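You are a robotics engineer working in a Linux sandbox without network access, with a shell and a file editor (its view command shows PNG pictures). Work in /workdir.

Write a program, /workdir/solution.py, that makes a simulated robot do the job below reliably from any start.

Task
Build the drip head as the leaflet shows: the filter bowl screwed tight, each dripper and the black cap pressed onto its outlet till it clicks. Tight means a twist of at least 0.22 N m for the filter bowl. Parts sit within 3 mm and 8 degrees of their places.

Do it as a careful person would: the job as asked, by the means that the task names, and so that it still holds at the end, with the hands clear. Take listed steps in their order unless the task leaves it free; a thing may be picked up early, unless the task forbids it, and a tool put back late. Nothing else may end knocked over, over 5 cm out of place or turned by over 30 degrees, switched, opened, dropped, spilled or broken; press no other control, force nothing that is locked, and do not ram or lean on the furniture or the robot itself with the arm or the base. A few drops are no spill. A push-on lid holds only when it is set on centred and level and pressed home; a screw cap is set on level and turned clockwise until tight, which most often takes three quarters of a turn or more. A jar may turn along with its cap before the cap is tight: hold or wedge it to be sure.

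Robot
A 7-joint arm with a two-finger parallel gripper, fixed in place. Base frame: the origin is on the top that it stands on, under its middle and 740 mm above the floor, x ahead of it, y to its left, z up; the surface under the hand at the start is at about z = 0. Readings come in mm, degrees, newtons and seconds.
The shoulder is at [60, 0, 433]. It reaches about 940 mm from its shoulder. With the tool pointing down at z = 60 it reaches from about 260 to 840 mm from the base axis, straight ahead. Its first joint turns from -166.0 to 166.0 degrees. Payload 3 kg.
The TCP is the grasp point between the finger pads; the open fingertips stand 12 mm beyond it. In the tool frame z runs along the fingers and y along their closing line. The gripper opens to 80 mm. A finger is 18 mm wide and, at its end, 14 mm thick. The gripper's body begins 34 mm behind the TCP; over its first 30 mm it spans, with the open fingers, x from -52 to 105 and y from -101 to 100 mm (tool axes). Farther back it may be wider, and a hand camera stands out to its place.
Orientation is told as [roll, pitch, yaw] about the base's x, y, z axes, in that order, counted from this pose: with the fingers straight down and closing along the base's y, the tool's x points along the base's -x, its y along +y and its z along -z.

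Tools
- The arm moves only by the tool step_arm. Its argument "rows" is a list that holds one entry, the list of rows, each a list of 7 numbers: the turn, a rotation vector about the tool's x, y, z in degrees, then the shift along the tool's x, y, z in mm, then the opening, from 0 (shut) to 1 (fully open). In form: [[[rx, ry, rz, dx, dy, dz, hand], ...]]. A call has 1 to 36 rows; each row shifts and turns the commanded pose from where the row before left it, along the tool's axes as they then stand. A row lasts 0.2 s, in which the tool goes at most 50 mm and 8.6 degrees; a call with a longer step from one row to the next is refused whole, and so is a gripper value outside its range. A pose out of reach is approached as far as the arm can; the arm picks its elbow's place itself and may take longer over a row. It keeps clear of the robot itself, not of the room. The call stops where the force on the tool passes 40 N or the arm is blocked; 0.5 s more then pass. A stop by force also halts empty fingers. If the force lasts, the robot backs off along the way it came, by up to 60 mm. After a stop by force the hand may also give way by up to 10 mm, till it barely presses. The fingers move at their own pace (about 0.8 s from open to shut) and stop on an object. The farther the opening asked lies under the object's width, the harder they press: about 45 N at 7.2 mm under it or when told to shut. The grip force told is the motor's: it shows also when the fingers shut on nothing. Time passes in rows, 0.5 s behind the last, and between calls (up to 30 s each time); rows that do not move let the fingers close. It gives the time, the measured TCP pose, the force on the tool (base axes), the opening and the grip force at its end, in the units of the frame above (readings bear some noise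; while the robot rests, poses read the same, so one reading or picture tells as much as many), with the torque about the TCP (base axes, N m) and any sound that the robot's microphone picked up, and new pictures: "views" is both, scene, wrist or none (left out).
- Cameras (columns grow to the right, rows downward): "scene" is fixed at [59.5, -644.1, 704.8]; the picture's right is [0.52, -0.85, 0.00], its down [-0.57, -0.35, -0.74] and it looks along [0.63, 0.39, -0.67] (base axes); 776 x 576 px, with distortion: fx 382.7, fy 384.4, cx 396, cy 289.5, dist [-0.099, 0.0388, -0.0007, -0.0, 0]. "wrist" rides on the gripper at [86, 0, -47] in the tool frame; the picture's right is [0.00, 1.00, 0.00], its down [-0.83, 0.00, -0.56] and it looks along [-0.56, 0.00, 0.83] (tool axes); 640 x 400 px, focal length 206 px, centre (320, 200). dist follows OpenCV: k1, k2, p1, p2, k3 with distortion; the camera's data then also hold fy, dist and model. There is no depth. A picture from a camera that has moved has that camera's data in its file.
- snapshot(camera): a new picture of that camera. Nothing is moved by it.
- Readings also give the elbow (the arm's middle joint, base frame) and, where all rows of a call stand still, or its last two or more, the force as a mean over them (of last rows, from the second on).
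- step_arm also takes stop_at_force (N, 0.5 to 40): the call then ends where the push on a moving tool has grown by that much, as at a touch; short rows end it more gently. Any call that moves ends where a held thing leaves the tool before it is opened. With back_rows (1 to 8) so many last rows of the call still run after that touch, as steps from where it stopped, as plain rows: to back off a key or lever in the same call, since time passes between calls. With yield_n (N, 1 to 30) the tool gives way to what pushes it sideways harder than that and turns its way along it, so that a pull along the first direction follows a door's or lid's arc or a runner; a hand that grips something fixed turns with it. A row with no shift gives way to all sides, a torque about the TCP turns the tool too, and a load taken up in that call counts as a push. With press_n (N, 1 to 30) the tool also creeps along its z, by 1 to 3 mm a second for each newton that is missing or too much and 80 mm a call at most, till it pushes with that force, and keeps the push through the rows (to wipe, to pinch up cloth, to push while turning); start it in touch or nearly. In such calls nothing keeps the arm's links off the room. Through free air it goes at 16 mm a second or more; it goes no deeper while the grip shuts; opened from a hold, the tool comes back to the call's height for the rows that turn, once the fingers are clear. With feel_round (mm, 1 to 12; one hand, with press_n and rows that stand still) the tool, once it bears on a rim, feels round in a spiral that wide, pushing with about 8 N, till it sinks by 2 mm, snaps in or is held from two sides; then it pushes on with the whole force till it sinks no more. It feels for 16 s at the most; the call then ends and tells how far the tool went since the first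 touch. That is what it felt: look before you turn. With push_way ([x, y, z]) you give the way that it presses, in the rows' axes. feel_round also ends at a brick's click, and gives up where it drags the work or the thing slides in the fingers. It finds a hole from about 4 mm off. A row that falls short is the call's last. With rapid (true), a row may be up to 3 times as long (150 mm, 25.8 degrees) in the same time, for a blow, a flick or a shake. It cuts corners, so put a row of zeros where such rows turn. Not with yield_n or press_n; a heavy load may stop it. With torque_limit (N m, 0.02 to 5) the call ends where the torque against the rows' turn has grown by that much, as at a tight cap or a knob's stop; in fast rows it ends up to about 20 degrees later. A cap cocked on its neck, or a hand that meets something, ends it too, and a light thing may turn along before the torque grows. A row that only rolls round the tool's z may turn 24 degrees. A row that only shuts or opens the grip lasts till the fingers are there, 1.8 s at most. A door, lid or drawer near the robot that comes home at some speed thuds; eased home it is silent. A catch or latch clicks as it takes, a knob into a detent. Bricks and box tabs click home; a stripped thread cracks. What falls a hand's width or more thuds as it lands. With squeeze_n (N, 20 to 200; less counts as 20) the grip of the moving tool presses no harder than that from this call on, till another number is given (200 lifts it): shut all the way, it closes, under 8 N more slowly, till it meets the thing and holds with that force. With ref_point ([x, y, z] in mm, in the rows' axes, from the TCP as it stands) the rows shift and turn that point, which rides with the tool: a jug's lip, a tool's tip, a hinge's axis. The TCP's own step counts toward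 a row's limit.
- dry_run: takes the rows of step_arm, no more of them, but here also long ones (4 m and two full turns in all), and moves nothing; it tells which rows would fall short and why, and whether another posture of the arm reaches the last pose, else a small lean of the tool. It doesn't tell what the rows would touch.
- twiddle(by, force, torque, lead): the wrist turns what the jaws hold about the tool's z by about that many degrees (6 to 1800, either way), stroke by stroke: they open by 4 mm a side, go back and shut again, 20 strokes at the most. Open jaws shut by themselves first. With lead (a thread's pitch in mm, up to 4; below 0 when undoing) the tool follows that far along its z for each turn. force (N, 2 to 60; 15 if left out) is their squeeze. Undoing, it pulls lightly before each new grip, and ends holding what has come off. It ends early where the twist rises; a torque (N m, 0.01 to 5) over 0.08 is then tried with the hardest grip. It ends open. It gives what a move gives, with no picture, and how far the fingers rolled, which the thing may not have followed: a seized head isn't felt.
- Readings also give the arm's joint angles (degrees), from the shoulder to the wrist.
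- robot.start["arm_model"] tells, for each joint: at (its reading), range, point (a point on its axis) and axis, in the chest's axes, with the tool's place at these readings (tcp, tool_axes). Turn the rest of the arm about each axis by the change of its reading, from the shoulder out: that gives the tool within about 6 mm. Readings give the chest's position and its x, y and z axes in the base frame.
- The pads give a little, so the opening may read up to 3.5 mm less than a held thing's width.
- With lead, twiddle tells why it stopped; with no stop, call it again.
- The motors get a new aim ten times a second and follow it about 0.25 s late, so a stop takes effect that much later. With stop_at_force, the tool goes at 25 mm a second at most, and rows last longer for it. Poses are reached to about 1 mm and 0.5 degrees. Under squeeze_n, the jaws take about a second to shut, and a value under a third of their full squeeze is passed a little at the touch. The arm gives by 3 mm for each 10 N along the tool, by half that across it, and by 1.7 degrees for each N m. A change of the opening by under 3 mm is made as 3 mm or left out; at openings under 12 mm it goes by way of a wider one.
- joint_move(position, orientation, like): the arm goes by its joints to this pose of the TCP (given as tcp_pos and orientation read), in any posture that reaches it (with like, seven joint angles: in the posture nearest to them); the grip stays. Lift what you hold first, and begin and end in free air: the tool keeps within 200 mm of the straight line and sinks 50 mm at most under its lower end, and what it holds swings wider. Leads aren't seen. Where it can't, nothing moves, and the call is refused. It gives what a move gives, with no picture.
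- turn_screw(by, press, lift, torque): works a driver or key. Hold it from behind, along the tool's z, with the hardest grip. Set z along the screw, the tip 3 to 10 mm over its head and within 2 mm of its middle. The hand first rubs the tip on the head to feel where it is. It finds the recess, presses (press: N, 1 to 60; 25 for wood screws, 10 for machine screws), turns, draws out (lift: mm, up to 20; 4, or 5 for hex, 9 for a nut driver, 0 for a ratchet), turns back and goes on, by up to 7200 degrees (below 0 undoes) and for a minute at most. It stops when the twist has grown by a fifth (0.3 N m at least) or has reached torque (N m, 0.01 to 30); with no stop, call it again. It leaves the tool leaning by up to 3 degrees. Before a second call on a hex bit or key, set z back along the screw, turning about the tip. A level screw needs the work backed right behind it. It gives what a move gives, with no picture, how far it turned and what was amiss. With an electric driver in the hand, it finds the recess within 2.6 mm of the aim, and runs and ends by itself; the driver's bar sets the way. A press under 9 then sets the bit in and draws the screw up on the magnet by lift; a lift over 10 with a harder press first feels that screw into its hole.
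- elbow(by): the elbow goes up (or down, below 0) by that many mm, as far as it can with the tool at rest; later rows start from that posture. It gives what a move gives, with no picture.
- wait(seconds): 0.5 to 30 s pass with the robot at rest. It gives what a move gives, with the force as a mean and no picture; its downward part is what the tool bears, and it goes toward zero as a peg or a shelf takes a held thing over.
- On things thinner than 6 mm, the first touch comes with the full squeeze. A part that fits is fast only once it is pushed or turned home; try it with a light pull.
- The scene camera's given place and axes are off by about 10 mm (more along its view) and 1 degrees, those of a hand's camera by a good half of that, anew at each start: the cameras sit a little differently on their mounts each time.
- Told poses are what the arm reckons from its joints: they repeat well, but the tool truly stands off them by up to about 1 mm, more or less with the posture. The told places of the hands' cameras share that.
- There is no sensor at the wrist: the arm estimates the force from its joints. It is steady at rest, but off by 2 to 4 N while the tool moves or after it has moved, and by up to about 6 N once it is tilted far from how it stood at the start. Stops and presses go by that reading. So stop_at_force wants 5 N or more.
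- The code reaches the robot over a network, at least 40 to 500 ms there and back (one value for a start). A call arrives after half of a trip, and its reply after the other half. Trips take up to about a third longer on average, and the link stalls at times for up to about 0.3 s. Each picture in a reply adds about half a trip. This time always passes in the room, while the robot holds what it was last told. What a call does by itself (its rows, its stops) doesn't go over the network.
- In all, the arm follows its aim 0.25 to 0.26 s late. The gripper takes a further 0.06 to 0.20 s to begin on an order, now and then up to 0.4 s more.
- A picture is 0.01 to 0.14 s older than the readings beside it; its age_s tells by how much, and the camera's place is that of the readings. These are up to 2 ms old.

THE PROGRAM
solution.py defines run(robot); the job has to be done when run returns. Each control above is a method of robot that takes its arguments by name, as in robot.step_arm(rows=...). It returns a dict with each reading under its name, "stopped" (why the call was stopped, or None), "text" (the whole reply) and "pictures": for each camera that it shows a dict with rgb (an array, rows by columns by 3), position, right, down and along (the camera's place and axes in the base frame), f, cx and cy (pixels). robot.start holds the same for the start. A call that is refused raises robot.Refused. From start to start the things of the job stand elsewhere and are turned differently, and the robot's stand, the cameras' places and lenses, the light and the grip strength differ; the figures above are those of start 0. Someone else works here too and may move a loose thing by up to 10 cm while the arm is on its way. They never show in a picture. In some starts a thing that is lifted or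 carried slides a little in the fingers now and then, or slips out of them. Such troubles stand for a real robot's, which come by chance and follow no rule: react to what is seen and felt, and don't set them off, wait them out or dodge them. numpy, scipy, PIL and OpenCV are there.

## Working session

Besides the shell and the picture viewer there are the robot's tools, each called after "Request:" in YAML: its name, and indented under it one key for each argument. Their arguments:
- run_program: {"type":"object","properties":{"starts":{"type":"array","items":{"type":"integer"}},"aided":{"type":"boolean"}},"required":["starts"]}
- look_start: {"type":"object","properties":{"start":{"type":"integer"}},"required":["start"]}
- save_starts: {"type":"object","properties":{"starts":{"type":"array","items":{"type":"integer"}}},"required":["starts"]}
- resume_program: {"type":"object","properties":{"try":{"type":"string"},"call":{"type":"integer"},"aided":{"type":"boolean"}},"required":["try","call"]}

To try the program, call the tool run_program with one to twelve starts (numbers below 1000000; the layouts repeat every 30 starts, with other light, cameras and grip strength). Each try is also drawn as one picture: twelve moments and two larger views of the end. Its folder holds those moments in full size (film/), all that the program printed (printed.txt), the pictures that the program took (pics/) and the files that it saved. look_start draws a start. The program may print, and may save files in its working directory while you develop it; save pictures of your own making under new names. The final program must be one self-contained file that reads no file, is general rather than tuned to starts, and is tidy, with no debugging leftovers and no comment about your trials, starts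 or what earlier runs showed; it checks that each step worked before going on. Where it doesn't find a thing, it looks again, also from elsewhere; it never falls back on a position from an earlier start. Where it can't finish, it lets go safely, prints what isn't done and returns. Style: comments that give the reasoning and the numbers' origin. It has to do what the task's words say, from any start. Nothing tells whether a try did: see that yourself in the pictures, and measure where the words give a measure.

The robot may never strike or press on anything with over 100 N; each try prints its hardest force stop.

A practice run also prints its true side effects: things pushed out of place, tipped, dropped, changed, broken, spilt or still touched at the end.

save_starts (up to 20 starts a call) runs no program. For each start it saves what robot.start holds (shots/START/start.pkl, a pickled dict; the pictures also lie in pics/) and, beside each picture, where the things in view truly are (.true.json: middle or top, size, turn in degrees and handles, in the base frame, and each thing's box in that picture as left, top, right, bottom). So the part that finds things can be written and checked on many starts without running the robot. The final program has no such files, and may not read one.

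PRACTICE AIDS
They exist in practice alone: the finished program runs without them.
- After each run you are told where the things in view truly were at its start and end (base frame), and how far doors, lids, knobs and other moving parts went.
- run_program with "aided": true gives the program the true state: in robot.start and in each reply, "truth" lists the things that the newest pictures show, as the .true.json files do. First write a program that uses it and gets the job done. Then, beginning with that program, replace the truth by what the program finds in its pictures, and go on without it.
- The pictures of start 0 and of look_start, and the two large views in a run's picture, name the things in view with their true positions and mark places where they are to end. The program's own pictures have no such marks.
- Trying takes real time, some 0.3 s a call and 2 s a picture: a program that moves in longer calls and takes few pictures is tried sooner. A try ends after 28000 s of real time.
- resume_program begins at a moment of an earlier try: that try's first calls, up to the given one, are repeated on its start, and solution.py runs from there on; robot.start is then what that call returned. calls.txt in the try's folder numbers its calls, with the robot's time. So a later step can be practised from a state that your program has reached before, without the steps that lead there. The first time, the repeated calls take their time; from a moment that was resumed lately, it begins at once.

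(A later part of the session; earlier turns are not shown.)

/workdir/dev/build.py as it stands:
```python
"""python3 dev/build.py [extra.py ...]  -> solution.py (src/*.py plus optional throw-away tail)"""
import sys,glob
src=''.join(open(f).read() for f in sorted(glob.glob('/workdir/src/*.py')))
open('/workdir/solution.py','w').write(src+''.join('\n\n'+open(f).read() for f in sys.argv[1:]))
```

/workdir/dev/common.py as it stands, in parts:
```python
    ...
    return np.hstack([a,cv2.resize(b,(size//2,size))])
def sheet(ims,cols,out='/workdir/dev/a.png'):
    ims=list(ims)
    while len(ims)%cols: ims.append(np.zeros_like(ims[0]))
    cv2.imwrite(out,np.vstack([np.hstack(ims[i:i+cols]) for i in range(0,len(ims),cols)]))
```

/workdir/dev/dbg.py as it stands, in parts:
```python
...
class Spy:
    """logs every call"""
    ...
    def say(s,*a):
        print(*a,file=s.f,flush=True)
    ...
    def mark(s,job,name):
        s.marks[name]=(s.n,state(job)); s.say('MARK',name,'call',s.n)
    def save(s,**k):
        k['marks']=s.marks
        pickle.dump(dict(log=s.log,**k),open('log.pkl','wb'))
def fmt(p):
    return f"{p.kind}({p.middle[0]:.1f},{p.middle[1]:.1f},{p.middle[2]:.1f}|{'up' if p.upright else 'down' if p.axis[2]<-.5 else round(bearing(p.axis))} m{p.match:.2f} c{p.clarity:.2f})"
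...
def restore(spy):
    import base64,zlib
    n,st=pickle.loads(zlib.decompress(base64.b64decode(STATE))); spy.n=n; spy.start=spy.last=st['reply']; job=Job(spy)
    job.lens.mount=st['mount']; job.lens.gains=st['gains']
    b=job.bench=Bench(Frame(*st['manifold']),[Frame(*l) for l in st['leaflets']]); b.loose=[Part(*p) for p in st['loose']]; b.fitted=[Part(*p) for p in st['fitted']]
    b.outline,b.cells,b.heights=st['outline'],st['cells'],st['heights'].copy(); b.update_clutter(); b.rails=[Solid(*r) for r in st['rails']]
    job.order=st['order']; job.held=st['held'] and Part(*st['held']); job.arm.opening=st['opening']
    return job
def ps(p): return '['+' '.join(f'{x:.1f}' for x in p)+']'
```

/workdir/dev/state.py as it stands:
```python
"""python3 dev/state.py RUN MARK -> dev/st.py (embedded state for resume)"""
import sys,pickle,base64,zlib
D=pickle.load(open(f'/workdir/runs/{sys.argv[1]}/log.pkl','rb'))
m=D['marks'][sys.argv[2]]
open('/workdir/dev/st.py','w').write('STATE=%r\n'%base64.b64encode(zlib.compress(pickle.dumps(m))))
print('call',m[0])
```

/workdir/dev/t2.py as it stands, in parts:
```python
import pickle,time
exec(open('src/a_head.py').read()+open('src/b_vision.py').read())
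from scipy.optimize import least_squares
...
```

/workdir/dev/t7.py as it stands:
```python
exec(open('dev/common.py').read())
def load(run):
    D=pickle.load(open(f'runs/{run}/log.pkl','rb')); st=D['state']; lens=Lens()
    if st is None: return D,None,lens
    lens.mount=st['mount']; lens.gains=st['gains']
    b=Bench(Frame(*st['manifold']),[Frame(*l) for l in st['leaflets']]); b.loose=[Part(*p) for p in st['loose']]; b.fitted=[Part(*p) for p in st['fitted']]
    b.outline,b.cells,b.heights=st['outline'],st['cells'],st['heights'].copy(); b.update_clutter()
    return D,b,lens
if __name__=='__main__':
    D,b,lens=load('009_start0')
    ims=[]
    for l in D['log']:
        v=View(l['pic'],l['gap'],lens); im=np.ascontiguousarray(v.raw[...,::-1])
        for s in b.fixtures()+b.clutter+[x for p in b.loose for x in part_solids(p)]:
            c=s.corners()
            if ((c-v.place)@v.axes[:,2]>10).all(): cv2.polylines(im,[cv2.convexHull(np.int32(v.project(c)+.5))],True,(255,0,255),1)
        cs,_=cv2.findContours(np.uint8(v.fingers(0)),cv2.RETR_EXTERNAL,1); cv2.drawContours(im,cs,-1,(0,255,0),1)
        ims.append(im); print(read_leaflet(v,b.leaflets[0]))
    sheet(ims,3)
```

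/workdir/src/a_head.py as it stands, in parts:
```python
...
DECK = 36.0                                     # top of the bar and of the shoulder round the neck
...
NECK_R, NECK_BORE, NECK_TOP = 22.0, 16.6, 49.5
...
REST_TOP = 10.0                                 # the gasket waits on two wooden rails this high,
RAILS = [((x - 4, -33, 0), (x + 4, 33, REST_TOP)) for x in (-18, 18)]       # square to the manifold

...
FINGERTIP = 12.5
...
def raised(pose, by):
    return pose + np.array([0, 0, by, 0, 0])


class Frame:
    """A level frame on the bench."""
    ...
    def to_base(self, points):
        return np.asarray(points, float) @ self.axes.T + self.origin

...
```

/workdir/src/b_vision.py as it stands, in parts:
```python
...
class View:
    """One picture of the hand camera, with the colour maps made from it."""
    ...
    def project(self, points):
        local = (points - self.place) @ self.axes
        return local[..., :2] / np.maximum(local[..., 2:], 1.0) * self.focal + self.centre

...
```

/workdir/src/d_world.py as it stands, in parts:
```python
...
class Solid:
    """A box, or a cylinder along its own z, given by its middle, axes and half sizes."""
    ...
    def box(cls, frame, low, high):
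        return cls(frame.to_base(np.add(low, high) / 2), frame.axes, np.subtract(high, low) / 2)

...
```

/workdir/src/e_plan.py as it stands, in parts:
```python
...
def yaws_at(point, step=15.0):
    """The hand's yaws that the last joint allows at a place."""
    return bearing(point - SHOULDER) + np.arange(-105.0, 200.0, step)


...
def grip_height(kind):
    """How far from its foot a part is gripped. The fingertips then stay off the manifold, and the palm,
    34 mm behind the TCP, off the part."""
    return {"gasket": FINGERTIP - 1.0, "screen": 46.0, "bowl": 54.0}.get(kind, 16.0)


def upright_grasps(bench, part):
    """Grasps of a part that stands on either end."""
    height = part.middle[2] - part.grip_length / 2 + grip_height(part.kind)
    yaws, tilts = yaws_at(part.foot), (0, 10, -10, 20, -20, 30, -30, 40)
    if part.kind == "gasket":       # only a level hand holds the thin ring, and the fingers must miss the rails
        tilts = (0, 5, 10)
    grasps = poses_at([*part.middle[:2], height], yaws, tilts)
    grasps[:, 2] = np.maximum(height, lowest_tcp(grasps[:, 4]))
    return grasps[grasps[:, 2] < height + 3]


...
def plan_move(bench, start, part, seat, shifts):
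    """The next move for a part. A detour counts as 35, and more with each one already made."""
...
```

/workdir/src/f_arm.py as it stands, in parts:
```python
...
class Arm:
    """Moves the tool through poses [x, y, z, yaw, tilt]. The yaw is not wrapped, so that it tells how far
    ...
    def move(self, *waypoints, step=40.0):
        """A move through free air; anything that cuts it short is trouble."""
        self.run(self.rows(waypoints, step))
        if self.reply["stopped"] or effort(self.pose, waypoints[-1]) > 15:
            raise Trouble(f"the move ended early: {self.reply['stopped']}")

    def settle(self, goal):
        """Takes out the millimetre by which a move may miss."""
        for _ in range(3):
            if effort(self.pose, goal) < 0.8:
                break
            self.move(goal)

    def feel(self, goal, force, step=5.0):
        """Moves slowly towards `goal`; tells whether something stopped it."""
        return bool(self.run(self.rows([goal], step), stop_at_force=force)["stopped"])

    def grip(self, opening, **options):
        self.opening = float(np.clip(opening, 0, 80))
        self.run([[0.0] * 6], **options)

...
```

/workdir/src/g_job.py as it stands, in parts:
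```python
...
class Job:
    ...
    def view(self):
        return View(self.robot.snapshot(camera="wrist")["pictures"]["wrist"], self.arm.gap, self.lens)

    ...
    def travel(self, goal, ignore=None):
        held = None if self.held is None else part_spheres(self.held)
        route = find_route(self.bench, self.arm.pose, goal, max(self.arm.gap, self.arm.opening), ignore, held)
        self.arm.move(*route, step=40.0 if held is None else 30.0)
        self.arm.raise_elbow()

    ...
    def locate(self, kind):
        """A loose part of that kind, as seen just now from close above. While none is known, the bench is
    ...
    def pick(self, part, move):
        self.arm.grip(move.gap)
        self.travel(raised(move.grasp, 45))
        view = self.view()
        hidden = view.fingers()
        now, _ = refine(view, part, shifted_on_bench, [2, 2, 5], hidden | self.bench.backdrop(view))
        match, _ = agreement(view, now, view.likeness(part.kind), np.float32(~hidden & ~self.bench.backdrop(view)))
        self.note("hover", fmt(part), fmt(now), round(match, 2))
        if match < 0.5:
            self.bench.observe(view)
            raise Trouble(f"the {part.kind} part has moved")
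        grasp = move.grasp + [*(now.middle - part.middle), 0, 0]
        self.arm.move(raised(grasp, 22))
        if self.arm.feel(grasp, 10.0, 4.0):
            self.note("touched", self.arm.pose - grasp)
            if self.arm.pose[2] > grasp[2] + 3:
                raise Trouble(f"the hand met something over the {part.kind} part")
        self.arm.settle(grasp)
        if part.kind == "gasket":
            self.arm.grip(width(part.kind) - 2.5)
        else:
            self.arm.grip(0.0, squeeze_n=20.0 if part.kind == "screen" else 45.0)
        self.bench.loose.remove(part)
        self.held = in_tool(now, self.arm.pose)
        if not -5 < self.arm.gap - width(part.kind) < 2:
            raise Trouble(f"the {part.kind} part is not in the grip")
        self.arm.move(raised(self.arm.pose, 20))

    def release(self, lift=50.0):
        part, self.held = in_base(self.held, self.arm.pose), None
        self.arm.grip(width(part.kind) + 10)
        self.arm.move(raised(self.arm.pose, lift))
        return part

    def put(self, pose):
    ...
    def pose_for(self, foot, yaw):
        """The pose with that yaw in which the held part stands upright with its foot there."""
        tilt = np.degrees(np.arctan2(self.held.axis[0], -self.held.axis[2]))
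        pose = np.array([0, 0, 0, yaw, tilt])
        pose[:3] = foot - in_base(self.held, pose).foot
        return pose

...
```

Request:
run_program:
  starts: [2,5,6]
  aided: true

```text
start 2: the program ran to its end; ended at 117 s after 49 calls; force stops 0; side effects: none; picture: runs/010_start2/film.png
truly, at the start (base frame, mm): filter screen middle [686.0, 80.0, 31.0], turned 118.0 degrees; rubber gasket middle [836.0, -84.0, 12.0], turned 94.0 degrees; filter bowl middle [685.0, -44.0, 27.0], turned -1.0 degrees; blue dripper middle [709.0, 319.0, 10.0], turned 10.0 degrees; red dripper middle [775.0, 147.0, 10.0], turned 131.0 degrees; blanking cap middle [836.0, 69.0, 10.0], turned 98.0 degrees; yellow dripper middle [827.0, 133.0, 10.0], turned 119.0 degrees; red dripper middle [765.0, 278.0, 10.0], turned 16.0 degrees; green dripper middle [826.0, -12.0, 10.0], turned -73.0 degrees; leaflet middle [426.0, 86.0, 133.0], turned 74.0 degrees
truly, at the end (base frame, mm): filter screen middle [686.0, 80.0, 31.0], turned 118.0 degrees; rubber gasket middle [836.0, -84.0, 12.0], turned 94.0 degrees; filter bowl middle [685.0, -44.0, 27.0], turned -1.0 degrees; blue dripper middle [709.0, 319.0, 10.0], turned 10.0 degrees; red dripper middle [775.0, 147.0, 10.0], turned 131.0 degrees; blanking cap middle [836.0, 69.0, 10.0], turned 98.0 degrees; yellow dripper middle [827.0, 133.0, 10.0], turned 119.0 degrees; red dripper middle [765.0, 278.0, 10.0], turned 16.0 degrees; green dripper middle [826.0, -12.0, 10.0], turned -73.0 degrees; leaflet middle [426.0, 86.0, 133.0], turned 74.0 degrees; long axle sleeve middle [728.0, 470.0, 19.0], turned 94.0 degrees
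['blue', 'red', 'black', 'yellow', 'red', 'green'] [ 0.4 -0.2 -0.3 -3.4  2.9  2.8] 2 9 10

start 5: the program ran to its end; ended at 18 s after 9 calls; force stops 0; side effects: none; picture: runs/010_start5/film.png
truly, at the start (base frame, mm): filter screen middle [496.0, 364.0, 31.0], turned -54.0 degrees; rubber gasket middle [599.0, 558.0, 12.0], turned 141.0 degrees; filter bowl middle [468.0, 630.0, 27.0], turned -33.0 degrees; blue dripper middle [553.0, 514.0, 10.0], turned -36.0 degrees; red dripper middle [279.0, 703.0, 10.0], turned 80.0 degrees; blanking cap middle [240.0, 749.0, 10.0], turned -154.0 degrees; yellow dripper middle [375.0, 402.0, 10.0], turned -82.0 degrees; red dripper middle [384.0, 731.0, 10.0], turned -112.0 degrees; green dripper middle [357.0, 633.0, 10.0], turned -141.0 degrees
truly, at the end (base frame, mm): filter screen middle [496.0, 364.0, 31.0], turned -54.0 degrees; rubber gasket middle [599.0, 558.0, 12.0], turned 141.0 degrees; filter bowl middle [468.0, 630.0, 27.0], turned -33.0 degrees; blue dripper middle [553.0, 514.0, 10.0], turned -36.0 degrees; red dripper middle [279.0, 703.0, 10.0], turned 80.0 degrees; blanking cap middle [240.0, 749.0, 10.0], turned -154.0 degrees; yellow dripper middle [375.0, 402.0, 10.0], turned -82.0 degrees; red dripper middle [384.0, 731.0, 10.0], turned -112.0 degrees; green dripper middle [357.0, 633.0, 10.0], turned -141.0 degrees
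Traceback (most recent call last):
  File "solution.py", line 1544, in run
    job.survey(); st=state(job); spy.mark(job,'surveyed')
    ~~~~~~~~~~^^
  File "solution.py", line 1383, in survey
    self.travel(options[costs.argmin()])
    ~~~~~~~~~~~^^^^^^^^^^^^^^^^^^^^^^^^^
  File "solution.py", line 1336, in travel
    route = find_route(self.bench, self.arm.pose, goal, max(self.arm.gap, self.arm.opening), ignore, held)
  File "solution.py", line 1017, in find_route
    raise Trouble("no clear route")
<run_path>.Trouble: no clear route

start 6: the program ran to its end; ended at 74 s after 38 calls; force stops 0; side effects: none; picture: runs/010_start6/film.png
truly, at the start (base frame, mm): filter screen middle [851.0, -104.0, 31.0], turned -59.0 degrees; rubber gasket middle [823.0, -39.0, 12.0], turned 93.0 degrees; filter bowl middle [703.0, 132.0, 27.0], turned -137.0 degrees; blue dripper middle [721.0, 250.0, 10.0], turned 121.0 degrees; red dripper middle [663.0, 378.0, 10.0], turned -44.0 degrees; blanking cap middle [743.0, 320.0, 10.0], turned 77.0 degrees; yellow dripper middle [715.0, 368.0, 10.0], turned 109.0 degrees; red dripper middle [783.0, 64.0, 10.0], turned -64.0 degrees; green dripper middle [806.0, 267.0, 10.0], turned -56.0 degrees; leaflet middle [426.0, 225.0, 133.0], turned 93.0 degrees
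truly, at the end (base frame, mm): filter screen middle [851.0, -104.0, 31.0], turned -59.0 degrees; rubber gasket middle [821.0, -38.0, 12.0], turned 92.0 degrees; filter bowl middle [703.0, 132.0, 27.0], turned -137.0 degrees; blue dripper middle [721.0, 250.0, 10.0], turned 121.0 degrees; red dripper middle [663.0, 378.0, 10.0], turned -44.0 degrees; blanking cap middle [743.0, 320.0, 10.0], turned 77.0 degrees; yellow dripper middle [715.0, 368.0, 10.0], turned 109.0 degrees; red dripper middle [783.0, 64.0, 10.0], turned -64.0 degrees; green dripper middle [806.0, 267.0, 10.0], turned -56.0 degrees
['blue', 'red', 'black', 'yellow', 'red', 'green'] [-0.1  0.2  0.2  7.2 -6.4  0.7] 2 8 10
Traceback (most recent call last):
  File "solution.py", line 1548, in run
    mv=bring(job,spy,'gasket',m.to_base([0,0,DECK])); job.view()
  File "solution.py", line 1537, in bring
    job.pick(part,mv)
    ~~~~~~~~^^^^^^^^^
  File "solution.py", line 1461, in pick
    self.arm.move(raised(self.arm.pose, 20))
    ~~~~~~~~~~~~~^^^^^^^^^^^^^^^^^^^^^^^^^^^
  File "solution.py", line 1293, in move
    raise Trouble(f"the move ended early: {self.reply['stopped']}")
<run_path>.Trouble: the move ended early: stopped in row 1: the held thing left the tool; the commanded pose is now the measured one
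```

```bash
cd /workdir; cat runs/010_start2/log.txt | cut -c1-330 | tail -32; echo; tail -12 runs/010_start6/log.txt | cut -c1-400; ls runs/010_start2/pics | tail
```

```text
#25 snap 10
#26 step_arm 36  t75.2 [666.8, 172.8, 180.3] [0.1, -27.7, 131.0] F [-0.4, -0.8, 3.1] T [0.04, -0.1, -0.08] gap 80.1 0.0 q [-22, 50, 38, 96, -6, 58, -118] 
#27 step_arm 10  t78.2 [628.9, -73.7, 180.9] [-0.2, -29.8, 142.8] F [-1.2, 1.0, 0.1] T [-0.04, -0.1, 0.06] gap 80.1 0.1 q [-41, 46, 35, 98, -11, 70, -146] 
#28 elbow  {'by': 100} t79.9 [628.4, -73.4, 180.6] [-0.1, -29.7, 142.8] F [-0.2, 1.3, 0.4] T [-0.13, 0.03, 0.11] gap 80.1 0.2 q [-24, 40, 15, 98, 4, 70, -155] out of reach, approached as far as the arm can: row 1
#29 snap 11
MARK surveyed call 29
bowl(684.1,-42.9,27.2|0 m0.91 c0.92) gasket(835.0,-82.9,12.0|up m0.80 c0.77) blue(713.4,321.2,10.0|-169 m0.85 c0.95) green(825.7,-14.6,10.0|107 m0.88 c0.90) red(768.4,280.5,10.0|up m0.91 c0.90) red(772.4,151.9,10.0|-50 m0.80 c0.97) yellow(824.2,138.2,10.0|-61 m0.79 c0.95) screen(686.2,81.3,31.0|up m0.89 c1.00) black(835.7,69.8,1
#30 step_arm 12  t84.3 [769.3, -57.7, 114.9] [0.1, 14.8, 158.7] F [0.7, -0.7, 1.0] T [0.18, 0.03, 0.01] gap 80.1 0.1 q [-9, 51, 4, 96, -20, 20, -148] 
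#31 snap 12
PLAN gasket(835.6,-83.5,12.0|up m0.88 c1.00) [835.6 -83.5 21.5 173.9 10.0] 70.0 [635.6 48.8 47.9 94.8 10.0] 20 True
#32 step_arm 1  t87.2 [768.2, -57.4, 114.1] [0.1, 14.8, 158.7] F [1.5, -1.3, 1.7] T [0.32, 0.11, 0.08] gap 69.9 0.0 q [-9, 51, 4, 96, -20, 20, -148] mean force: [1.49, -1.29, 1.65]
#33 step_arm 6  t89.3 [836.6, -84.6, 67.0] [0.0, 10.1, 174.0] F [-0.1, 0.1, 2.9] T [0.13, 0.02, -0.05] gap 69.9 0.1 q [-15, 71, 13, 64, -19, 37, -171] 
#34 snap 13
hover gasket(835.6,-83.5,12.0|up m0.88 c1.00) gasket(834.9,-83.2,12.0|up m1.00 c0.00) 0.82
#35 step_arm 1  t92.1 [834.6, -83.1, 43.7] [0.0, 10.1, 174.0] F [1.2, 0.1, -0.3] T [0.07, 0.16, -0.11] gap 69.9 0.2 q [-15, 74, 13, 61, -20, 36, -171] 
#36 step_arm 6 {'stop_at_force': 10.0} t94.7 [834.9, -82.9, 24.2] [0.1, 10.0, 173.5] F [-1.7, 0.3, 2.9] T [0.07, -0.01, 0.11] gap 69.9 0.1 q [-14, 78, 13, 58, -20, 36, -171] stopped in row 6: the force on the tool changed by as much as was asked; the commanded pose now lies on the row's line, as far along as the tool got
touched [-4.98961602e-02  3.43925596e-01  2.70000000e+00 -3.73741162e-01
 -1.77635684e-15]
#37 step_arm 1  t96.0 [835.3, -83.1, 21.5] [0.0, 10.0, 174.0] F [-2.4, 0.0, 3.9] T [0.14, -0.04, 0.14] gap 69.9 0.1 q [-14, 78, 13, 57, -20, 36, -172] 
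#38 step_arm 1  t97.5 [835.2, -82.9, 21.5] [-0.1, 10.0, 174.1] F [-2.1, -0.6, 3.1] T [0.15, -0.05, 0.1] gap 51.6 0.3 q [-14, 78, 13, 57, -20, 36, -172] mean force: [-2.08, -0.31, 3.56]
#39 step_arm 1  t99.0 [834.4, -83.9, 41.3] [-0.1, 10.1, 174.1] F [-1.3, -1.8, 2.4] T [0.42, -0.06, -0.11] gap 54.6 0.0 q [-15, 75, 13, 61, -20, 36, -172] 
#40 snap 14
#41 step_arm 17  t104.4 [637.3, 49.4, 72.2] [-0.1, 10.1, 94.8] F [0.2, 0.7, 0.6] T [0.03, -0.01, 0.0] gap 54.6 0.1 q [17, 44, -11, 115, -7, 22, -79] 
#42 step_arm 1  t105.6 [635.3, 48.4, 71.5] [0.3, 9.8, 95.0] F [0.6, 0.8, 1.4] T [0.07, 0.03, 0.03] gap 54.6 0.1 q [17, 44, -10, 116, -7, 22, -79] 
#43 step_arm 1  t106.8 [636.0, 48.4, 71.3] [-0.1, 10.1, 94.9] F [1.1, 0.6, 0.8] T [0.09, 0.07, 0.02] gap 54.6 0.0 q [17, 44, -11, 116, -7, 22, -79] 
#44 snap 15
MARK gasket_hover call 44
#45 step_arm 15 {'stop_at_force': 7.0} t112.1 [636.7, 49.0, 50.2] [-0.1, 10.1, 94.9] F [0.2, -0.8, 2.0] T [0.29, -0.04, 0.11] gap 54.6 0.0 q [17, 47, -10, 114, -7, 20, -78] stopped in row 15: the force on the tool changed by as much as was asked; the commanded pose now lies on the row's line, as far along as the tool got
#46 snap 16
#47 step_arm 1  t114.3 [635.8, 49.5, 50.3] [-0.1, 10.1, 94.9] F [0.5, -1.2, 2.3] T [0.38, -0.02, 0.06] gap 65.7 0.1 q [17, 47, -10, 114, -7, 20, -78] mean force: [0.43, -1.1, 2.22]
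#48 step_arm 2  t115.8 [635.3, 49.1, 100.6] [-0.1, 10.1, 94.9] F [-1.2, -0.8, 0.6] T [0.25, -0.13, 0.0] gap 65.7 0.0 q [17, 40, -11, 118, -8, 24, -79] 
#49 snap 17

PLAN gasket(823.4,-39.4,12.0|up m0.74 c1.00) [823.4 -39.4 21.5 162.0 10.0] 70.0 [625.4 94.6 47.4 99.5 10.0] 28 True
#29 step_arm 1  t62.3 [809.2, 31.1, 114.4] [0.1, 15.2, 102.1] F [0.8, 1.9, -0.4] T [-0.3, -0.1, -0.08] gap 69.9 0.0 q [5, 61, 0, 71, -21, 48, -83] mean force: [0.7, 1.72, -0.4]
#30 step_arm 16  t66.0 [822.9, -39.8, 66.1] [-0.4, 10.0, 162.2] F [-0.9, 2.3, 1.4] T [-0.53, -0.11, 0.06] gap 69.9 0.1 q [-15, 68, 17, 70, -29, 36, -150] 
#31 snap 12
hover gasket(823.4,-39.4,12.0|up m0.74 c1.00) gasket(822.9,-39.3,12.0|up m1.00 c0.00) 0.82
#32 step_arm 1  t67.1 [823.2, -38.7, 43.3] [0.1, 9.8, 161.8] F [-1.0, 2.2, 1.5] T [-0.34, 0.04, -0.02] gap 69.9 0.1 q [-14, 72, 16, 67, -29, 36, -149] 
#33 step_arm 6 {'stop_at_force': 10.0} t68.9 [823.4, -39.4, 24.1] [0.2, 10.1, 162.1] F [-2.1, 3.7, 4.4] T [-0.46, 0.09, -0.16] gap 69.7 0.1 q [-14, 75, 16, 64, -30, 35, -149] 
#34 step_arm 1  t69.6 [823.5, -39.4, 23.9] [0.5, 10.2, 162.1] F [-2.6, 3.1, 8.6] T [-0.56, 0.14, -0.18] gap 69.9 0.1 q [-13, 75, 15, 64, -30, 35, -149] 
#35 step_arm 1  t70.4 [823.7, -39.5, 24.1] [0.2, 10.0, 161.7] F [-5.3, 3.5, 12.8] T [-0.67, 0.24, -0.23] gap 69.9 0.0 q [-13, 75, 16, 64, -29, 35, -149] 
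#36 step_arm 1  t71.1 [823.4, -39.3, 24.0] [0.2, 9.9, 162.3] F [-5.7, 3.5, 17.7] T [-0.86, 0.38, -0.33] gap 69.9 0.0 q [-14, 75, 16, 64, -30, 35, -150] 
#37 step_arm 1  t72.7 [822.5, -44.3, 23.7] [0.6, 10.0, 162.4] F [-7.5, -6.1, 17.4] T [-0.78, 0.35, -0.25] gap 54.3 5.6 q [-14, 75, 15, 64, -30, 35, -150] mean force: [-8.15, -4.21, 17.92]
#38 step_arm 1  t73.5 [821.0, -39.5, 32.9] [-1.5, 9.9, 162.2] F [-1.4, 0.8, -0.1] T [-0.11, -0.05, -0.11] gap 52.4 0.0 q [-15, 73, 17, 67, -29, 34, -150] stopped in row 1: the held thing left the tool; the commanded pose is now the measured one
045_wrist.json
045_wrist.png
052_wrist.json
052_wrist.png
057_wrist.json
057_wrist.png
060_wrist.json
060_wrist.png
063_wrist.json
063_wrist.png
```

```bash
cd /workdir; cat > dev/pics.py <<'E'
"""python3 dev/pics.py RUN i j k ... [z] : montage of logged pictures"""
import sys,pickle,cv2,numpy as np
D=pickle.load(open(f'/workdir/runs/{sys.argv[1]}/log.pkl','rb')); a=sys.argv[2:]; z='z' in a
ims=[]
for i in [int(x) for x in a if x!='z']:
    im=np.ascontiguousarray(D['log'][i]['pic']['rgb'][...,::-1])
    if z: im=cv2.resize(im[165:385,200:440],(480,440),interpolation=cv2.INTER_CUBIC)
    cv2.putText(im,str(i),(5,20),0,.7,(255,0,255),2); ims.append(im)
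c=min(len(ims),4 if z and len(ims)>6 else 3 if z else 2)
while len(ims)%c: ims.append(0*ims[0])
cv2.imwrite('/workdir/dev/a.png',np.vstack([np.hstack(ims[i:i+c]) for i in range(0,len(ims),c)]))
E
python3 dev/pics.py 010_start2 12 13 14 15 16 17 z
```

```text
(no output)
```

View /workdir/dev/a.png

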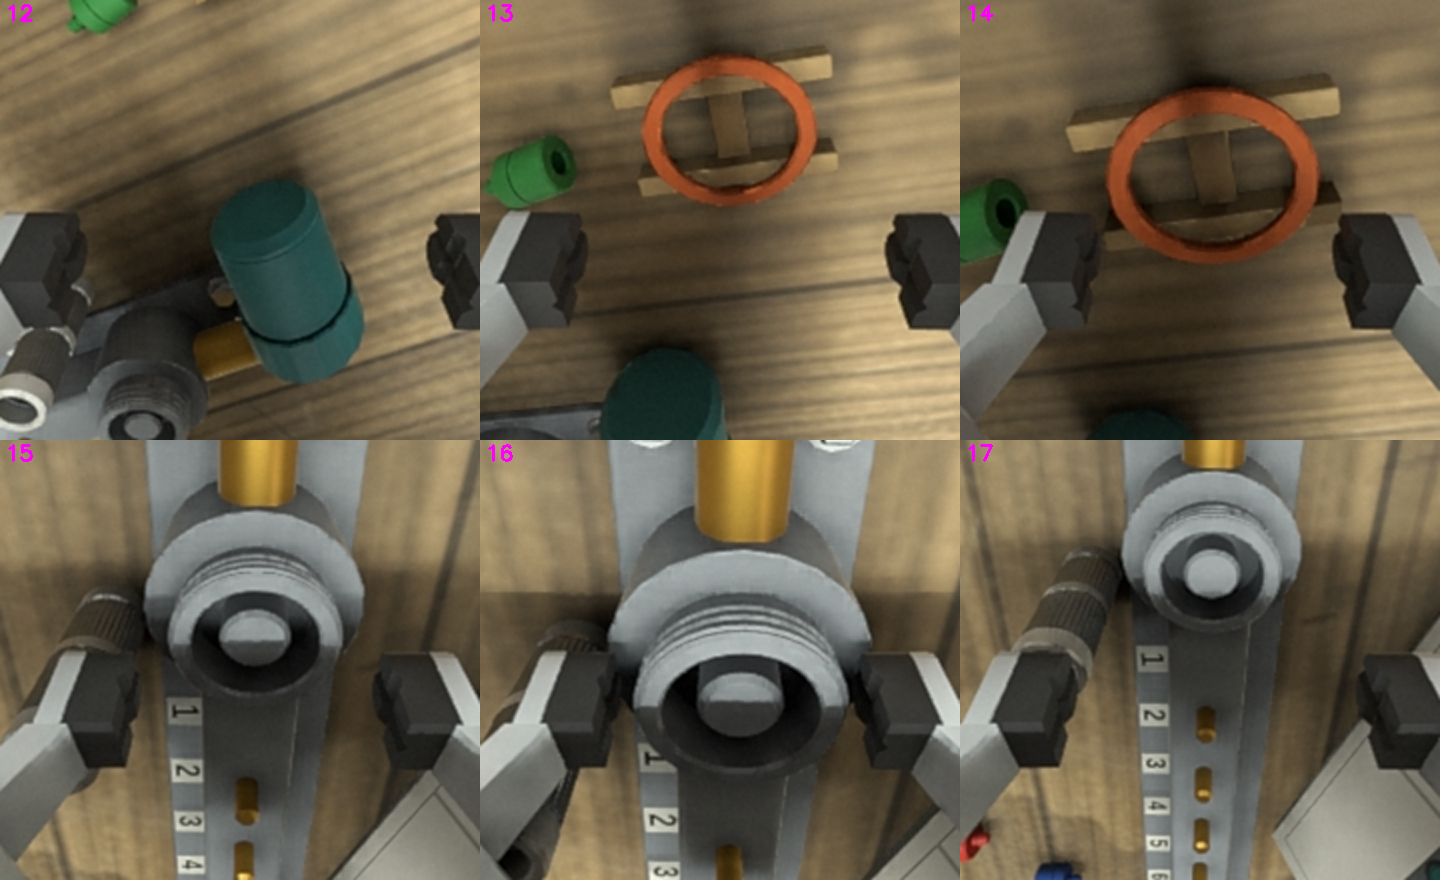

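```bash
cd /workdir; cat > dev/t10.py <<'E'
exec(open('dev/t7.py').read().split("if __name__")[0])
D,b,lens=load('010_start2')
g=Frame(835.3,-83.4,b.manifold.yaw)
ims=[]
for i in (12,13,14):
    l=D['log'][i]; v=View(l['pic'],l['gap'],lens)
    X,Y=np.meshgrid(np.arange(-50,50,.2),np.arange(50,-50,-.2))
    px=v.project(g.to_base(np.dstack([X,Y,0*X+10])))
    im=cv2.remap(np.ascontiguousarray(v.raw[...,::-1]),np.float32(px[...,0]),np.float32(px[...,1]),cv2.INTER_CUBIC)
    for k in range(0,500,50): im[k,::4]=255; im[::4,k]=255
    ims.append(im)
sheet(ims,3)
E
python3 dev/t10.py
cat > dev/e6.py <<'E'
def run(robot):
    spy=Spy(robot); spy.n=37; arm=Arm(spy); arm.opening=70
    snap=lambda: spy.snapshot(camera='wrist')
    try:
        snap()
        for o in (58,55,52,49,46,43):
            arm.grip(o); arm.run([[0]*6]*3); snap()
        arm.move(raised(arm.pose,20)); snap()
    except Exception: print(traceback.format_exc()[-600:])
    spy.save(state=None)
E
python3 dev/build.py dev/dbg.py dev/e6.py
```

```text
(no output)
```

View /workdir/dev/a.png

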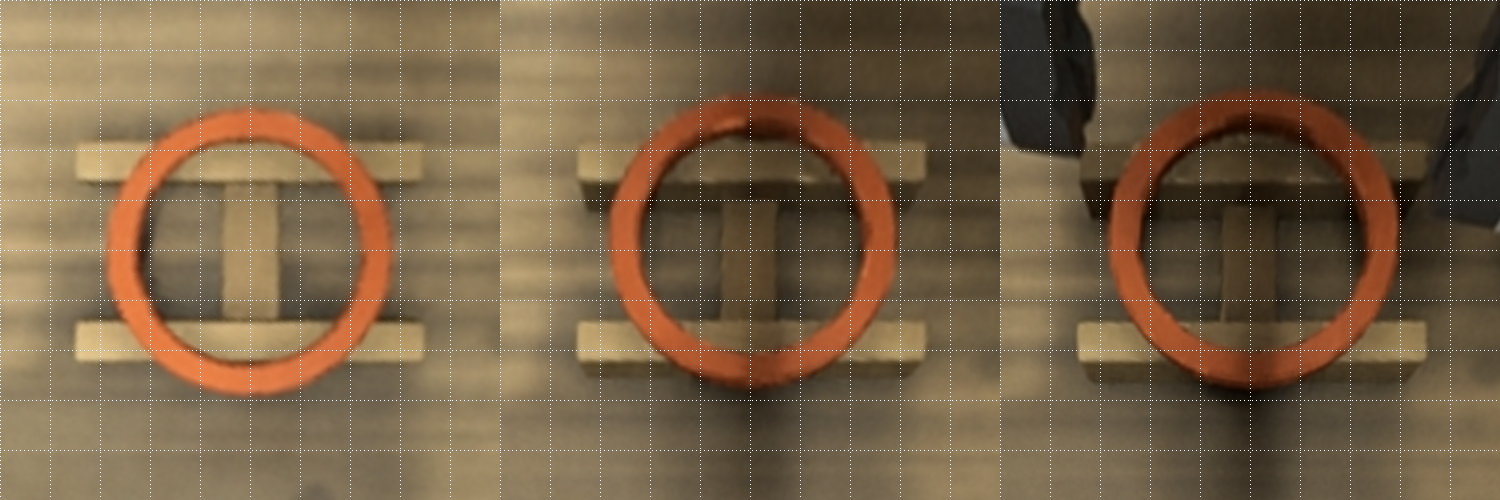

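Request:
resume_program:
  try: "010_start2"
  call: 37
  aided: true

```text
start 2: the program ran to its end; ended at 123 s after 21 calls; force stops 0; side effects: none; picture: runs/011_start2/film.png
truly, at the start (base frame, mm): filter screen middle [686.0, 80.0, 31.0], turned 118.0 degrees; rubber gasket middle [836.0, -84.0, 12.0], turned 94.0 degrees; filter bowl middle [685.0, -44.0, 27.0], turned -1.0 degrees; blue dripper middle [709.0, 319.0, 10.0], turned 10.0 degrees; red dripper middle [775.0, 147.0, 10.0], turned 131.0 degrees; blanking cap middle [836.0, 69.0, 10.0], turned 98.0 degrees; yellow dripper middle [827.0, 133.0, 10.0], turned 119.0 degrees; red dripper middle [765.0, 278.0, 10.0], turned 16.0 degrees; green dripper middle [826.0, -12.0, 10.0], turned -73.0 degrees; leaflet middle [426.0, 86.0, 133.0], turned 74.0 degrees
truly, at the end (base frame, mm): filter screen middle [686.0, 80.0, 31.0], turned 118.0 degrees; rubber gasket middle [837.0, -85.0, 12.0], turned 96.0 degrees; filter bowl middle [685.0, -44.0, 27.0], turned -1.0 degrees; blue dripper middle [709.0, 319.0, 10.0], turned 10.0 degrees; red dripper middle [775.0, 147.0, 10.0], turned 131.0 degrees; blanking cap middle [836.0, 69.0, 10.0], turned 98.0 degrees; yellow dripper middle [827.0, 133.0, 10.0], turned 119.0 degrees; red dripper middle [765.0, 278.0, 10.0], turned 16.0 degrees; green dripper middle [826.0, -12.0, 10.0], turned -73.0 degrees; leaflet middle [426.0, 86.0, 133.0], turned 74.0 degrees
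```

```bash
cd /workdir; cut -c1-200 runs/011_start2/log.txt; python3 dev/pics.py 011_start2 0 1 2 3 4 5 6 7 z
```

```text
#38 snap 0
#39 step_arm 1  t98.4 [835.1, -83.1, 21.5] [-0.1, 10.0, 174.0] F [-2.3, 0.3, 2.8] T [0.13, -0.07, 0.12] gap 58.2 0.6 q [-14, 78, 13, 57, -20, 36, -172] mean force: [-2.01, 0.01, 3.23]
#40 step_arm 3  t100.0 [835.2, -83.3, 21.5] [-0.1, 10.0, 174.0] F [-2.1, -0.2, 2.5] T [0.11, -0.05, 0.1] gap 57.9 0.0 q [-14, 78, 13, 57, -20, 36, -172] mean force: [-2.13, -0.18, 2.57]
#41 snap 1
#42 step_arm 1  t102.7 [835.2, -83.2, 21.5] [-0.1, 10.0, 174.0] F [-2.1, -0.3, 2.6] T [0.13, -0.06, 0.11] gap 55.2 0.7 q [-14, 78, 13, 57, -20, 36, -172] mean force: [-2.11, -0.18, 2.55]
#43 step_arm 3  t104.4 [835.2, -83.2, 21.5] [-0.1, 10.0, 174.0] F [-2.1, -0.1, 2.5] T [0.12, -0.05, 0.1] gap 55.2 0.3 q [-14, 78, 13, 57, -20, 36, -172] mean force: [-2.12, -0.15, 2.54]
#44 snap 2
#45 step_arm 1  t106.6 [835.1, -83.3, 21.5] [-0.1, 10.0, 174.0] F [-2.2, -0.2, 2.5] T [0.12, -0.04, 0.11] gap 51.6 1.1 q [-14, 78, 13, 57, -20, 36, -172] mean force: [-2.15, -0.17, 2.57]
#46 step_arm 3  t108.2 [835.2, -83.2, 21.5] [-0.1, 10.0, 174.0] F [-2.1, -0.1, 2.5] T [0.11, -0.04, 0.11] gap 51.6 1.0 q [-14, 78, 13, 57, -20, 36, -172] mean force: [-2.2, -0.18, 2.53]
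#47 snap 3
#48 step_arm 1  t110.4 [835.2, -83.2, 21.6] [-0.1, 10.0, 174.0] F [-1.9, 0.0, 2.7] T [0.1, -0.02, 0.1] gap 48.9 1.1 q [-14, 78, 13, 57, -20, 36, -172] mean force: [-2.02, 0.03, 2.63]
#49 step_arm 3  t112.1 [835.1, -83.2, 21.5] [-0.1, 10.0, 174.0] F [-1.9, 0.1, 2.5] T [0.09, -0.02, 0.1] gap 48.9 0.1 q [-14, 78, 13, 57, -20, 36, -172] mean force: [-2.08, -0.1, 2.62]
#50 snap 4
#51 step_arm 1  t114.3 [835.2, -83.3, 21.6] [-0.1, 10.0, 174.0] F [-2.0, 0.0, 2.4] T [0.1, -0.02, 0.1] gap 45.6 1.8 q [-14, 78, 13, 57, -20, 36, -172] mean force: [-2.09, -0.02, 2.65]
#52 step_arm 3  t116.0 [835.1, -83.3, 21.5] [-0.1, 10.0, 174.0] F [-2.0, 0.1, 2.6] T [0.09, -0.01, 0.1] gap 45.9 2.0 q [-14, 78, 13, 57, -20, 36, -172] mean force: [-2.06, 0.0, 2.66]
#53 snap 5
#54 step_arm 1  t118.2 [835.1, -83.2, 21.6] [-0.1, 10.0, 174.0] F [-2.0, 0.1, 2.4] T [0.09, -0.02, 0.1] gap 42.3 1.4 q [-14, 78, 13, 57, -20, 36, -172] mean force: [-2.08, 0.02, 2.7]
#55 step_arm 3  t119.9 [835.1, -83.2, 21.6] [-0.1, 10.0, 174.0] F [-3.4, -0.3, 4.4] T [0.12, 0.04, 0.11] gap 42.3 1.5 q [-14, 78, 13, 57, -20, 36, -172] mean force: [-2.11, -0.07, 2.89]
#56 snap 6
#57 step_arm 1  t122.1 [834.5, -83.6, 40.2] [-0.1, 9.9, 174.0] F [1.3, -1.2, -0.6] T [0.28, -0.01, -0.12] gap 42.3 2.0 q [-15, 75, 13, 60, -20, 36, -171] 
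#58 snap 7
```

View /workdir/dev/a.png

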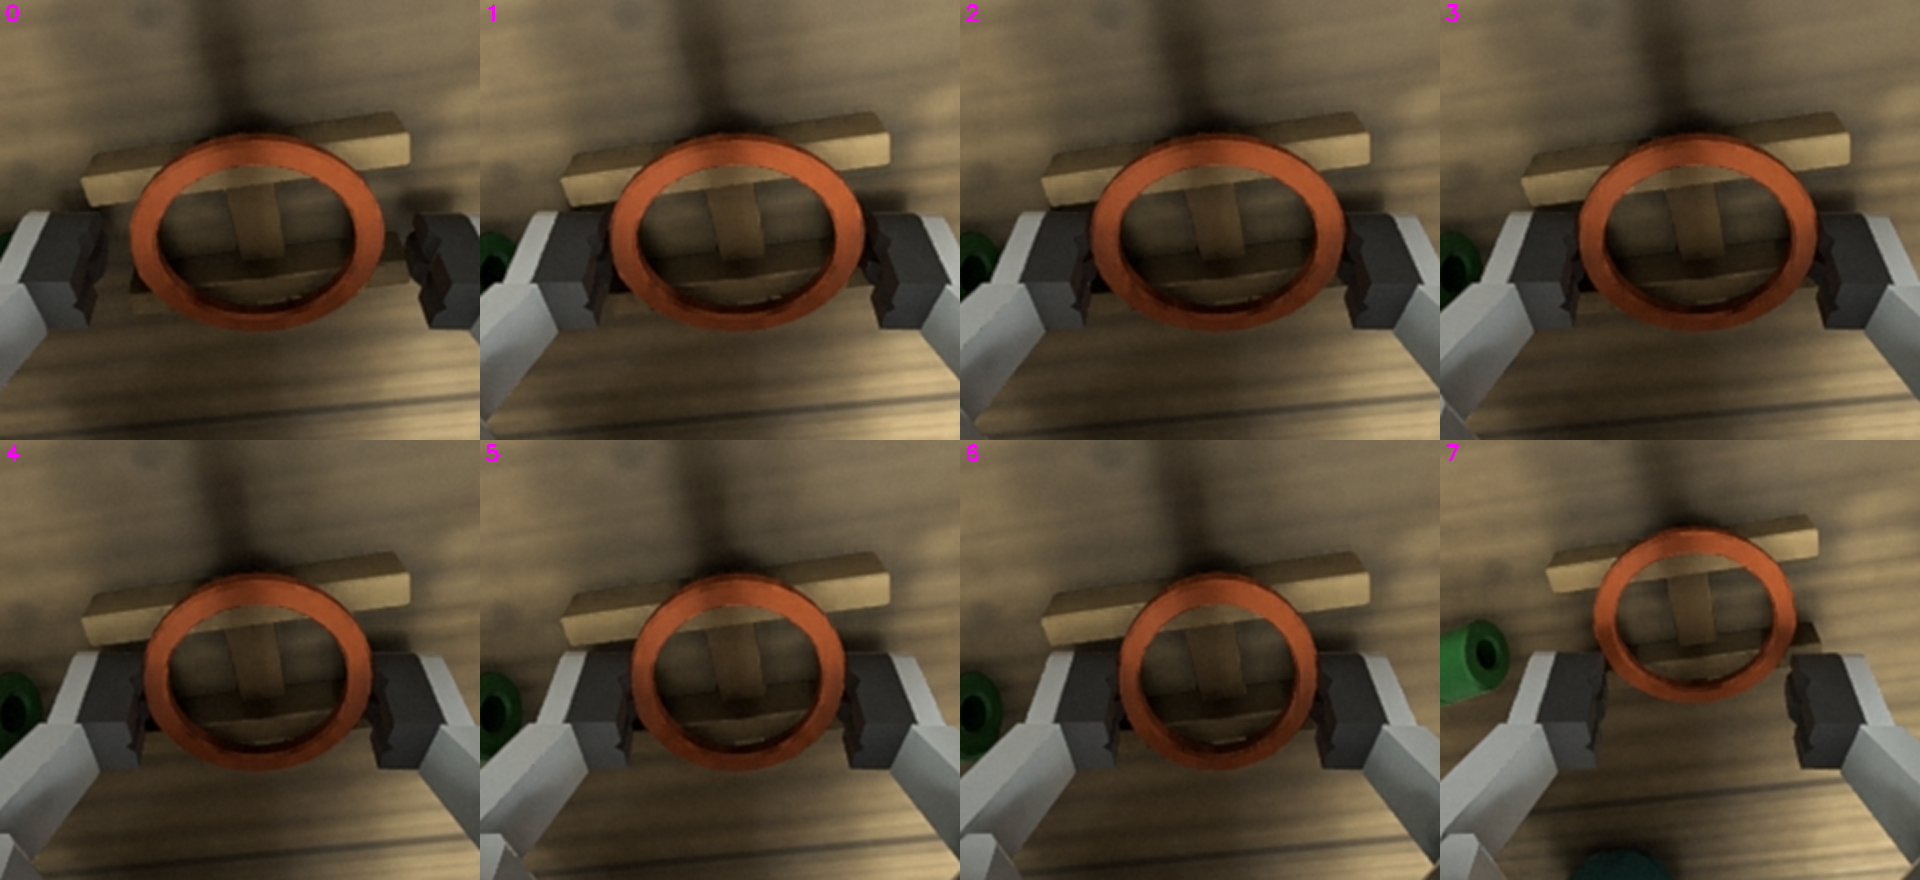

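```bash
cd /workdir; python3 - <<'E'
s=open('src/a_head.py').read()
s=s.replace("""RAILS = [((x - 4, -33, 0), (x + 4, 33, REST_TOP)) for x in (-18, 18)]       # square to the manifold""","""RAILS = [((-35, y - 4, 0), (35, y + 4, REST_TOP)) for y in (-18, 18)]       # in line with the manifold""")
open('src/a_head.py','w').write(s)
s=open('src/e_plan.py').read()
s=s.replace('"gasket": FINGERTIP - 1.0','"gasket": 6.0')
s=s.replace("""        tilts = (0, 5, 10)
""","""        yaws, tilts = yaws_at(part.foot, 3.0), (0, 10, -10, 20)
""")
open('src/e_plan.py','w').write(s)
E
cat > dev/e6.py <<'E'
def run(robot):
    spy=Spy(robot); job=restore(spy); arm=job.arm; m=job.bench.manifold
    job.bench.rails=[Solid.box(Frame(*p.foot[:2],m.yaw),*r) for p in job.bench.loose if p.kind=='gasket' for r in RAILS]
    try:
        part=job.locate('gasket'); mv=plan_move(job.bench,job.arm.pose,part,m.to_base([0,0,DECK+8]),0)
        spy.say('PLAN',fmt(part),ps(mv.grasp),mv.gap,ps(mv.put),round(mv.cost),mv.mounts)
        job.pick(part,mv); job.view()
        job.travel(job.pose_for(m.to_base([0,0,NECK_TOP+10]),mv.put[3])); job.arm.settle(job.pose_for(m.to_base([0,0,NECK_TOP+10]),mv.put[3])); job.view(); spy.mark(job,'gasket_hover')
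        job.arm.feel(job.pose_for(m.to_base([0,0,DECK+7.5]),mv.put[3]),7.,1.5); job.view()
        job.release(); job.view(); spy.mark(job,'gasket_done')
    except Exception: print(traceback.format_exc()[-600:])
    spy.save(state=None)
E
sed -i 's/self.arm.grip(width(part.kind) - 2.5)/self.arm.grip(width(part.kind) - 4)/' src/g_job.py
python3 dev/state.py 010_start2 surveyed; python3 dev/build.py dev/dbg.py dev/st.py dev/e6.py
```

```text
call 29
```

Request:
resume_program:
  try: "010_start2"
  call: 29
  aided: true

```text
start 2: the program ran to its end; ended at 120 s after 23 calls; force stops 0; side effects: none; picture: runs/012_start2/film.png
truly, at the start (base frame, mm): filter screen middle [686.0, 80.0, 31.0], turned 118.0 degrees; rubber gasket middle [836.0, -84.0, 12.0], turned 94.0 degrees; filter bowl middle [685.0, -44.0, 27.0], turned -1.0 degrees; blue dripper middle [709.0, 319.0, 10.0], turned 10.0 degrees; red dripper middle [775.0, 147.0, 10.0], turned 131.0 degrees; blanking cap middle [836.0, 69.0, 10.0], turned 98.0 degrees; yellow dripper middle [827.0, 133.0, 10.0], turned 119.0 degrees; red dripper middle [765.0, 278.0, 10.0], turned 16.0 degrees; green dripper middle [826.0, -12.0, 10.0], turned -73.0 degrees; leaflet middle [426.0, 86.0, 133.0], turned 74.0 degrees
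truly, at the end (base frame, mm): filter screen middle [686.0, 80.0, 31.0], turned 118.0 degrees; rubber gasket middle [835.0, -85.0, 12.0], turned 97.0 degrees; filter bowl middle [685.0, -44.0, 27.0], turned -1.0 degrees; blue dripper middle [709.0, 319.0, 10.0], turned 10.0 degrees; red dripper middle [775.0, 147.0, 10.0], turned 131.0 degrees; blanking cap middle [836.0, 69.0, 10.0], turned 98.0 degrees; yellow dripper middle [827.0, 133.0, 10.0], turned 119.0 degrees; red dripper middle [765.0, 278.0, 10.0], turned 16.0 degrees; green dripper middle [826.0, -12.0, 10.0], turned -73.0 degrees; leaflet middle [426.0, 86.0, 133.0], turned 74.0 degrees; long axle sleeve middle [728.0, 470.0, 19.0], turned 94.0 degrees
```

```bash
cd /workdir; cut -c1-260 runs/012_start2/log.txt | head -16; python3 dev/pics.py 012_start2 1 2 3 z
```

```text
#30 step_arm 12  t85.0 [768.3, -57.8, 114.4] [0.2, 15.1, 158.8] F [1.1, -0.4, 1.1] T [0.19, 0.05, 0.0] gap 80.1 0.0 q [-8, 51, 4, 96, -20, 20, -148] 
#31 snap 0
PLAN gasket(835.7,-83.3,12.0|up m0.87 c1.00) [835.7 -83.3 16.0 110.9 20.0] 70.0 [635.6 48.8 50.4 79.8 20.0] 34 True
#32 step_arm 1  t87.9 [768.3, -57.8, 114.5] [0.2, 15.1, 158.8] F [1.0, -0.3, 1.2] T [0.18, 0.05, 0.0] gap 69.9 0.0 q [-8, 51, 4, 96, -20, 20, -148] mean force: [0.99, -0.34, 1.06]
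#33 step_arm 14  t91.9 [836.5, -83.4, 61.0] [0.0, 19.8, 110.8] F [-0.2, -0.7, 3.3] T [0.29, -0.08, 0.04] gap 69.9 0.2 q [4, 74, -12, 59, -10, 41, -102] 
#34 snap 1
hover gasket(835.7,-83.3,12.0|up m0.87 c1.00) gasket(835.5,-82.9,12.0|up m1.00 c0.00) 0.82
#35 step_arm 1  t94.1 [834.2, -83.6, 37.9] [0.1, 19.8, 110.8] F [-2.2, -0.7, 1.4] T [0.27, -0.16, 0.11] gap 69.9 0.0 q [4, 77, -12, 57, -11, 41, -102] 
#36 step_arm 6 {'stop_at_force': 10.0} t96.3 [836.0, -82.8, 15.8] [-0.2, 20.2, 110.8] F [-0.5, -1.1, 1.5] T [0.23, 0.05, 0.16] gap 69.9 0.1 q [3, 82, -12, 52, -11, 41, -101] 
#37 step_arm 1  t97.5 [835.2, -82.2, 15.9] [0.0, 19.8, 111.3] F [1.2, 0.1, -0.2] T [0.07, 0.13, -0.09] gap 69.9 0.1 q [3, 81, -12, 52, -11, 41, -102] 
#38 step_arm 1  t98.7 [835.4, -82.5, 16.0] [0.1, 19.8, 110.8] F [1.5, -0.7, -0.8] T [0.13, 0.15, -0.13] gap 69.9 0.0 q [3, 82, -12, 51, -10, 41, -101] 
#39 step_arm 1  t99.9 [835.9, -83.6, 15.8] [-0.2, 20.2, 110.8] F [1.2, -0.1, 0.3] T [0.11, 0.15, -0.13] gap 69.9 0.0 q [3, 82, -12, 52, -11, 41, -101] 
#40 step_arm 1  t101.4 [835.5, -84.2, 15.9] [-0.2, 20.2, 110.8] F [0.7, 0.3, -1.1] T [0.02, 0.11, -0.08] gap 52.2 1.3 q [3, 81, -12, 52, -11, 41, -101] mean force: [0.9, 0.15, -0.7]
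#41 step_arm 1  t102.7 [835.3, -83.4, 36.0] [0.3, 20.4, 110.9] F [-1.2, -0.1, 1.1] T [0.15, -0.17, 0.07] gap 52.2 0.4 q [4, 78, -12, 56, -11, 41, -101] 
#42 snap 2
#43 step_arm 13  t107.3 [635.3, 47.6, 65.8] [0.1, 20.1, 80.1] F [0.1, -2.6, 1.2] T [0.36, 0.04, 0.0] gap 51.9 0.0 q [30, 49, -22, 111, -4, 31, -62] 
```

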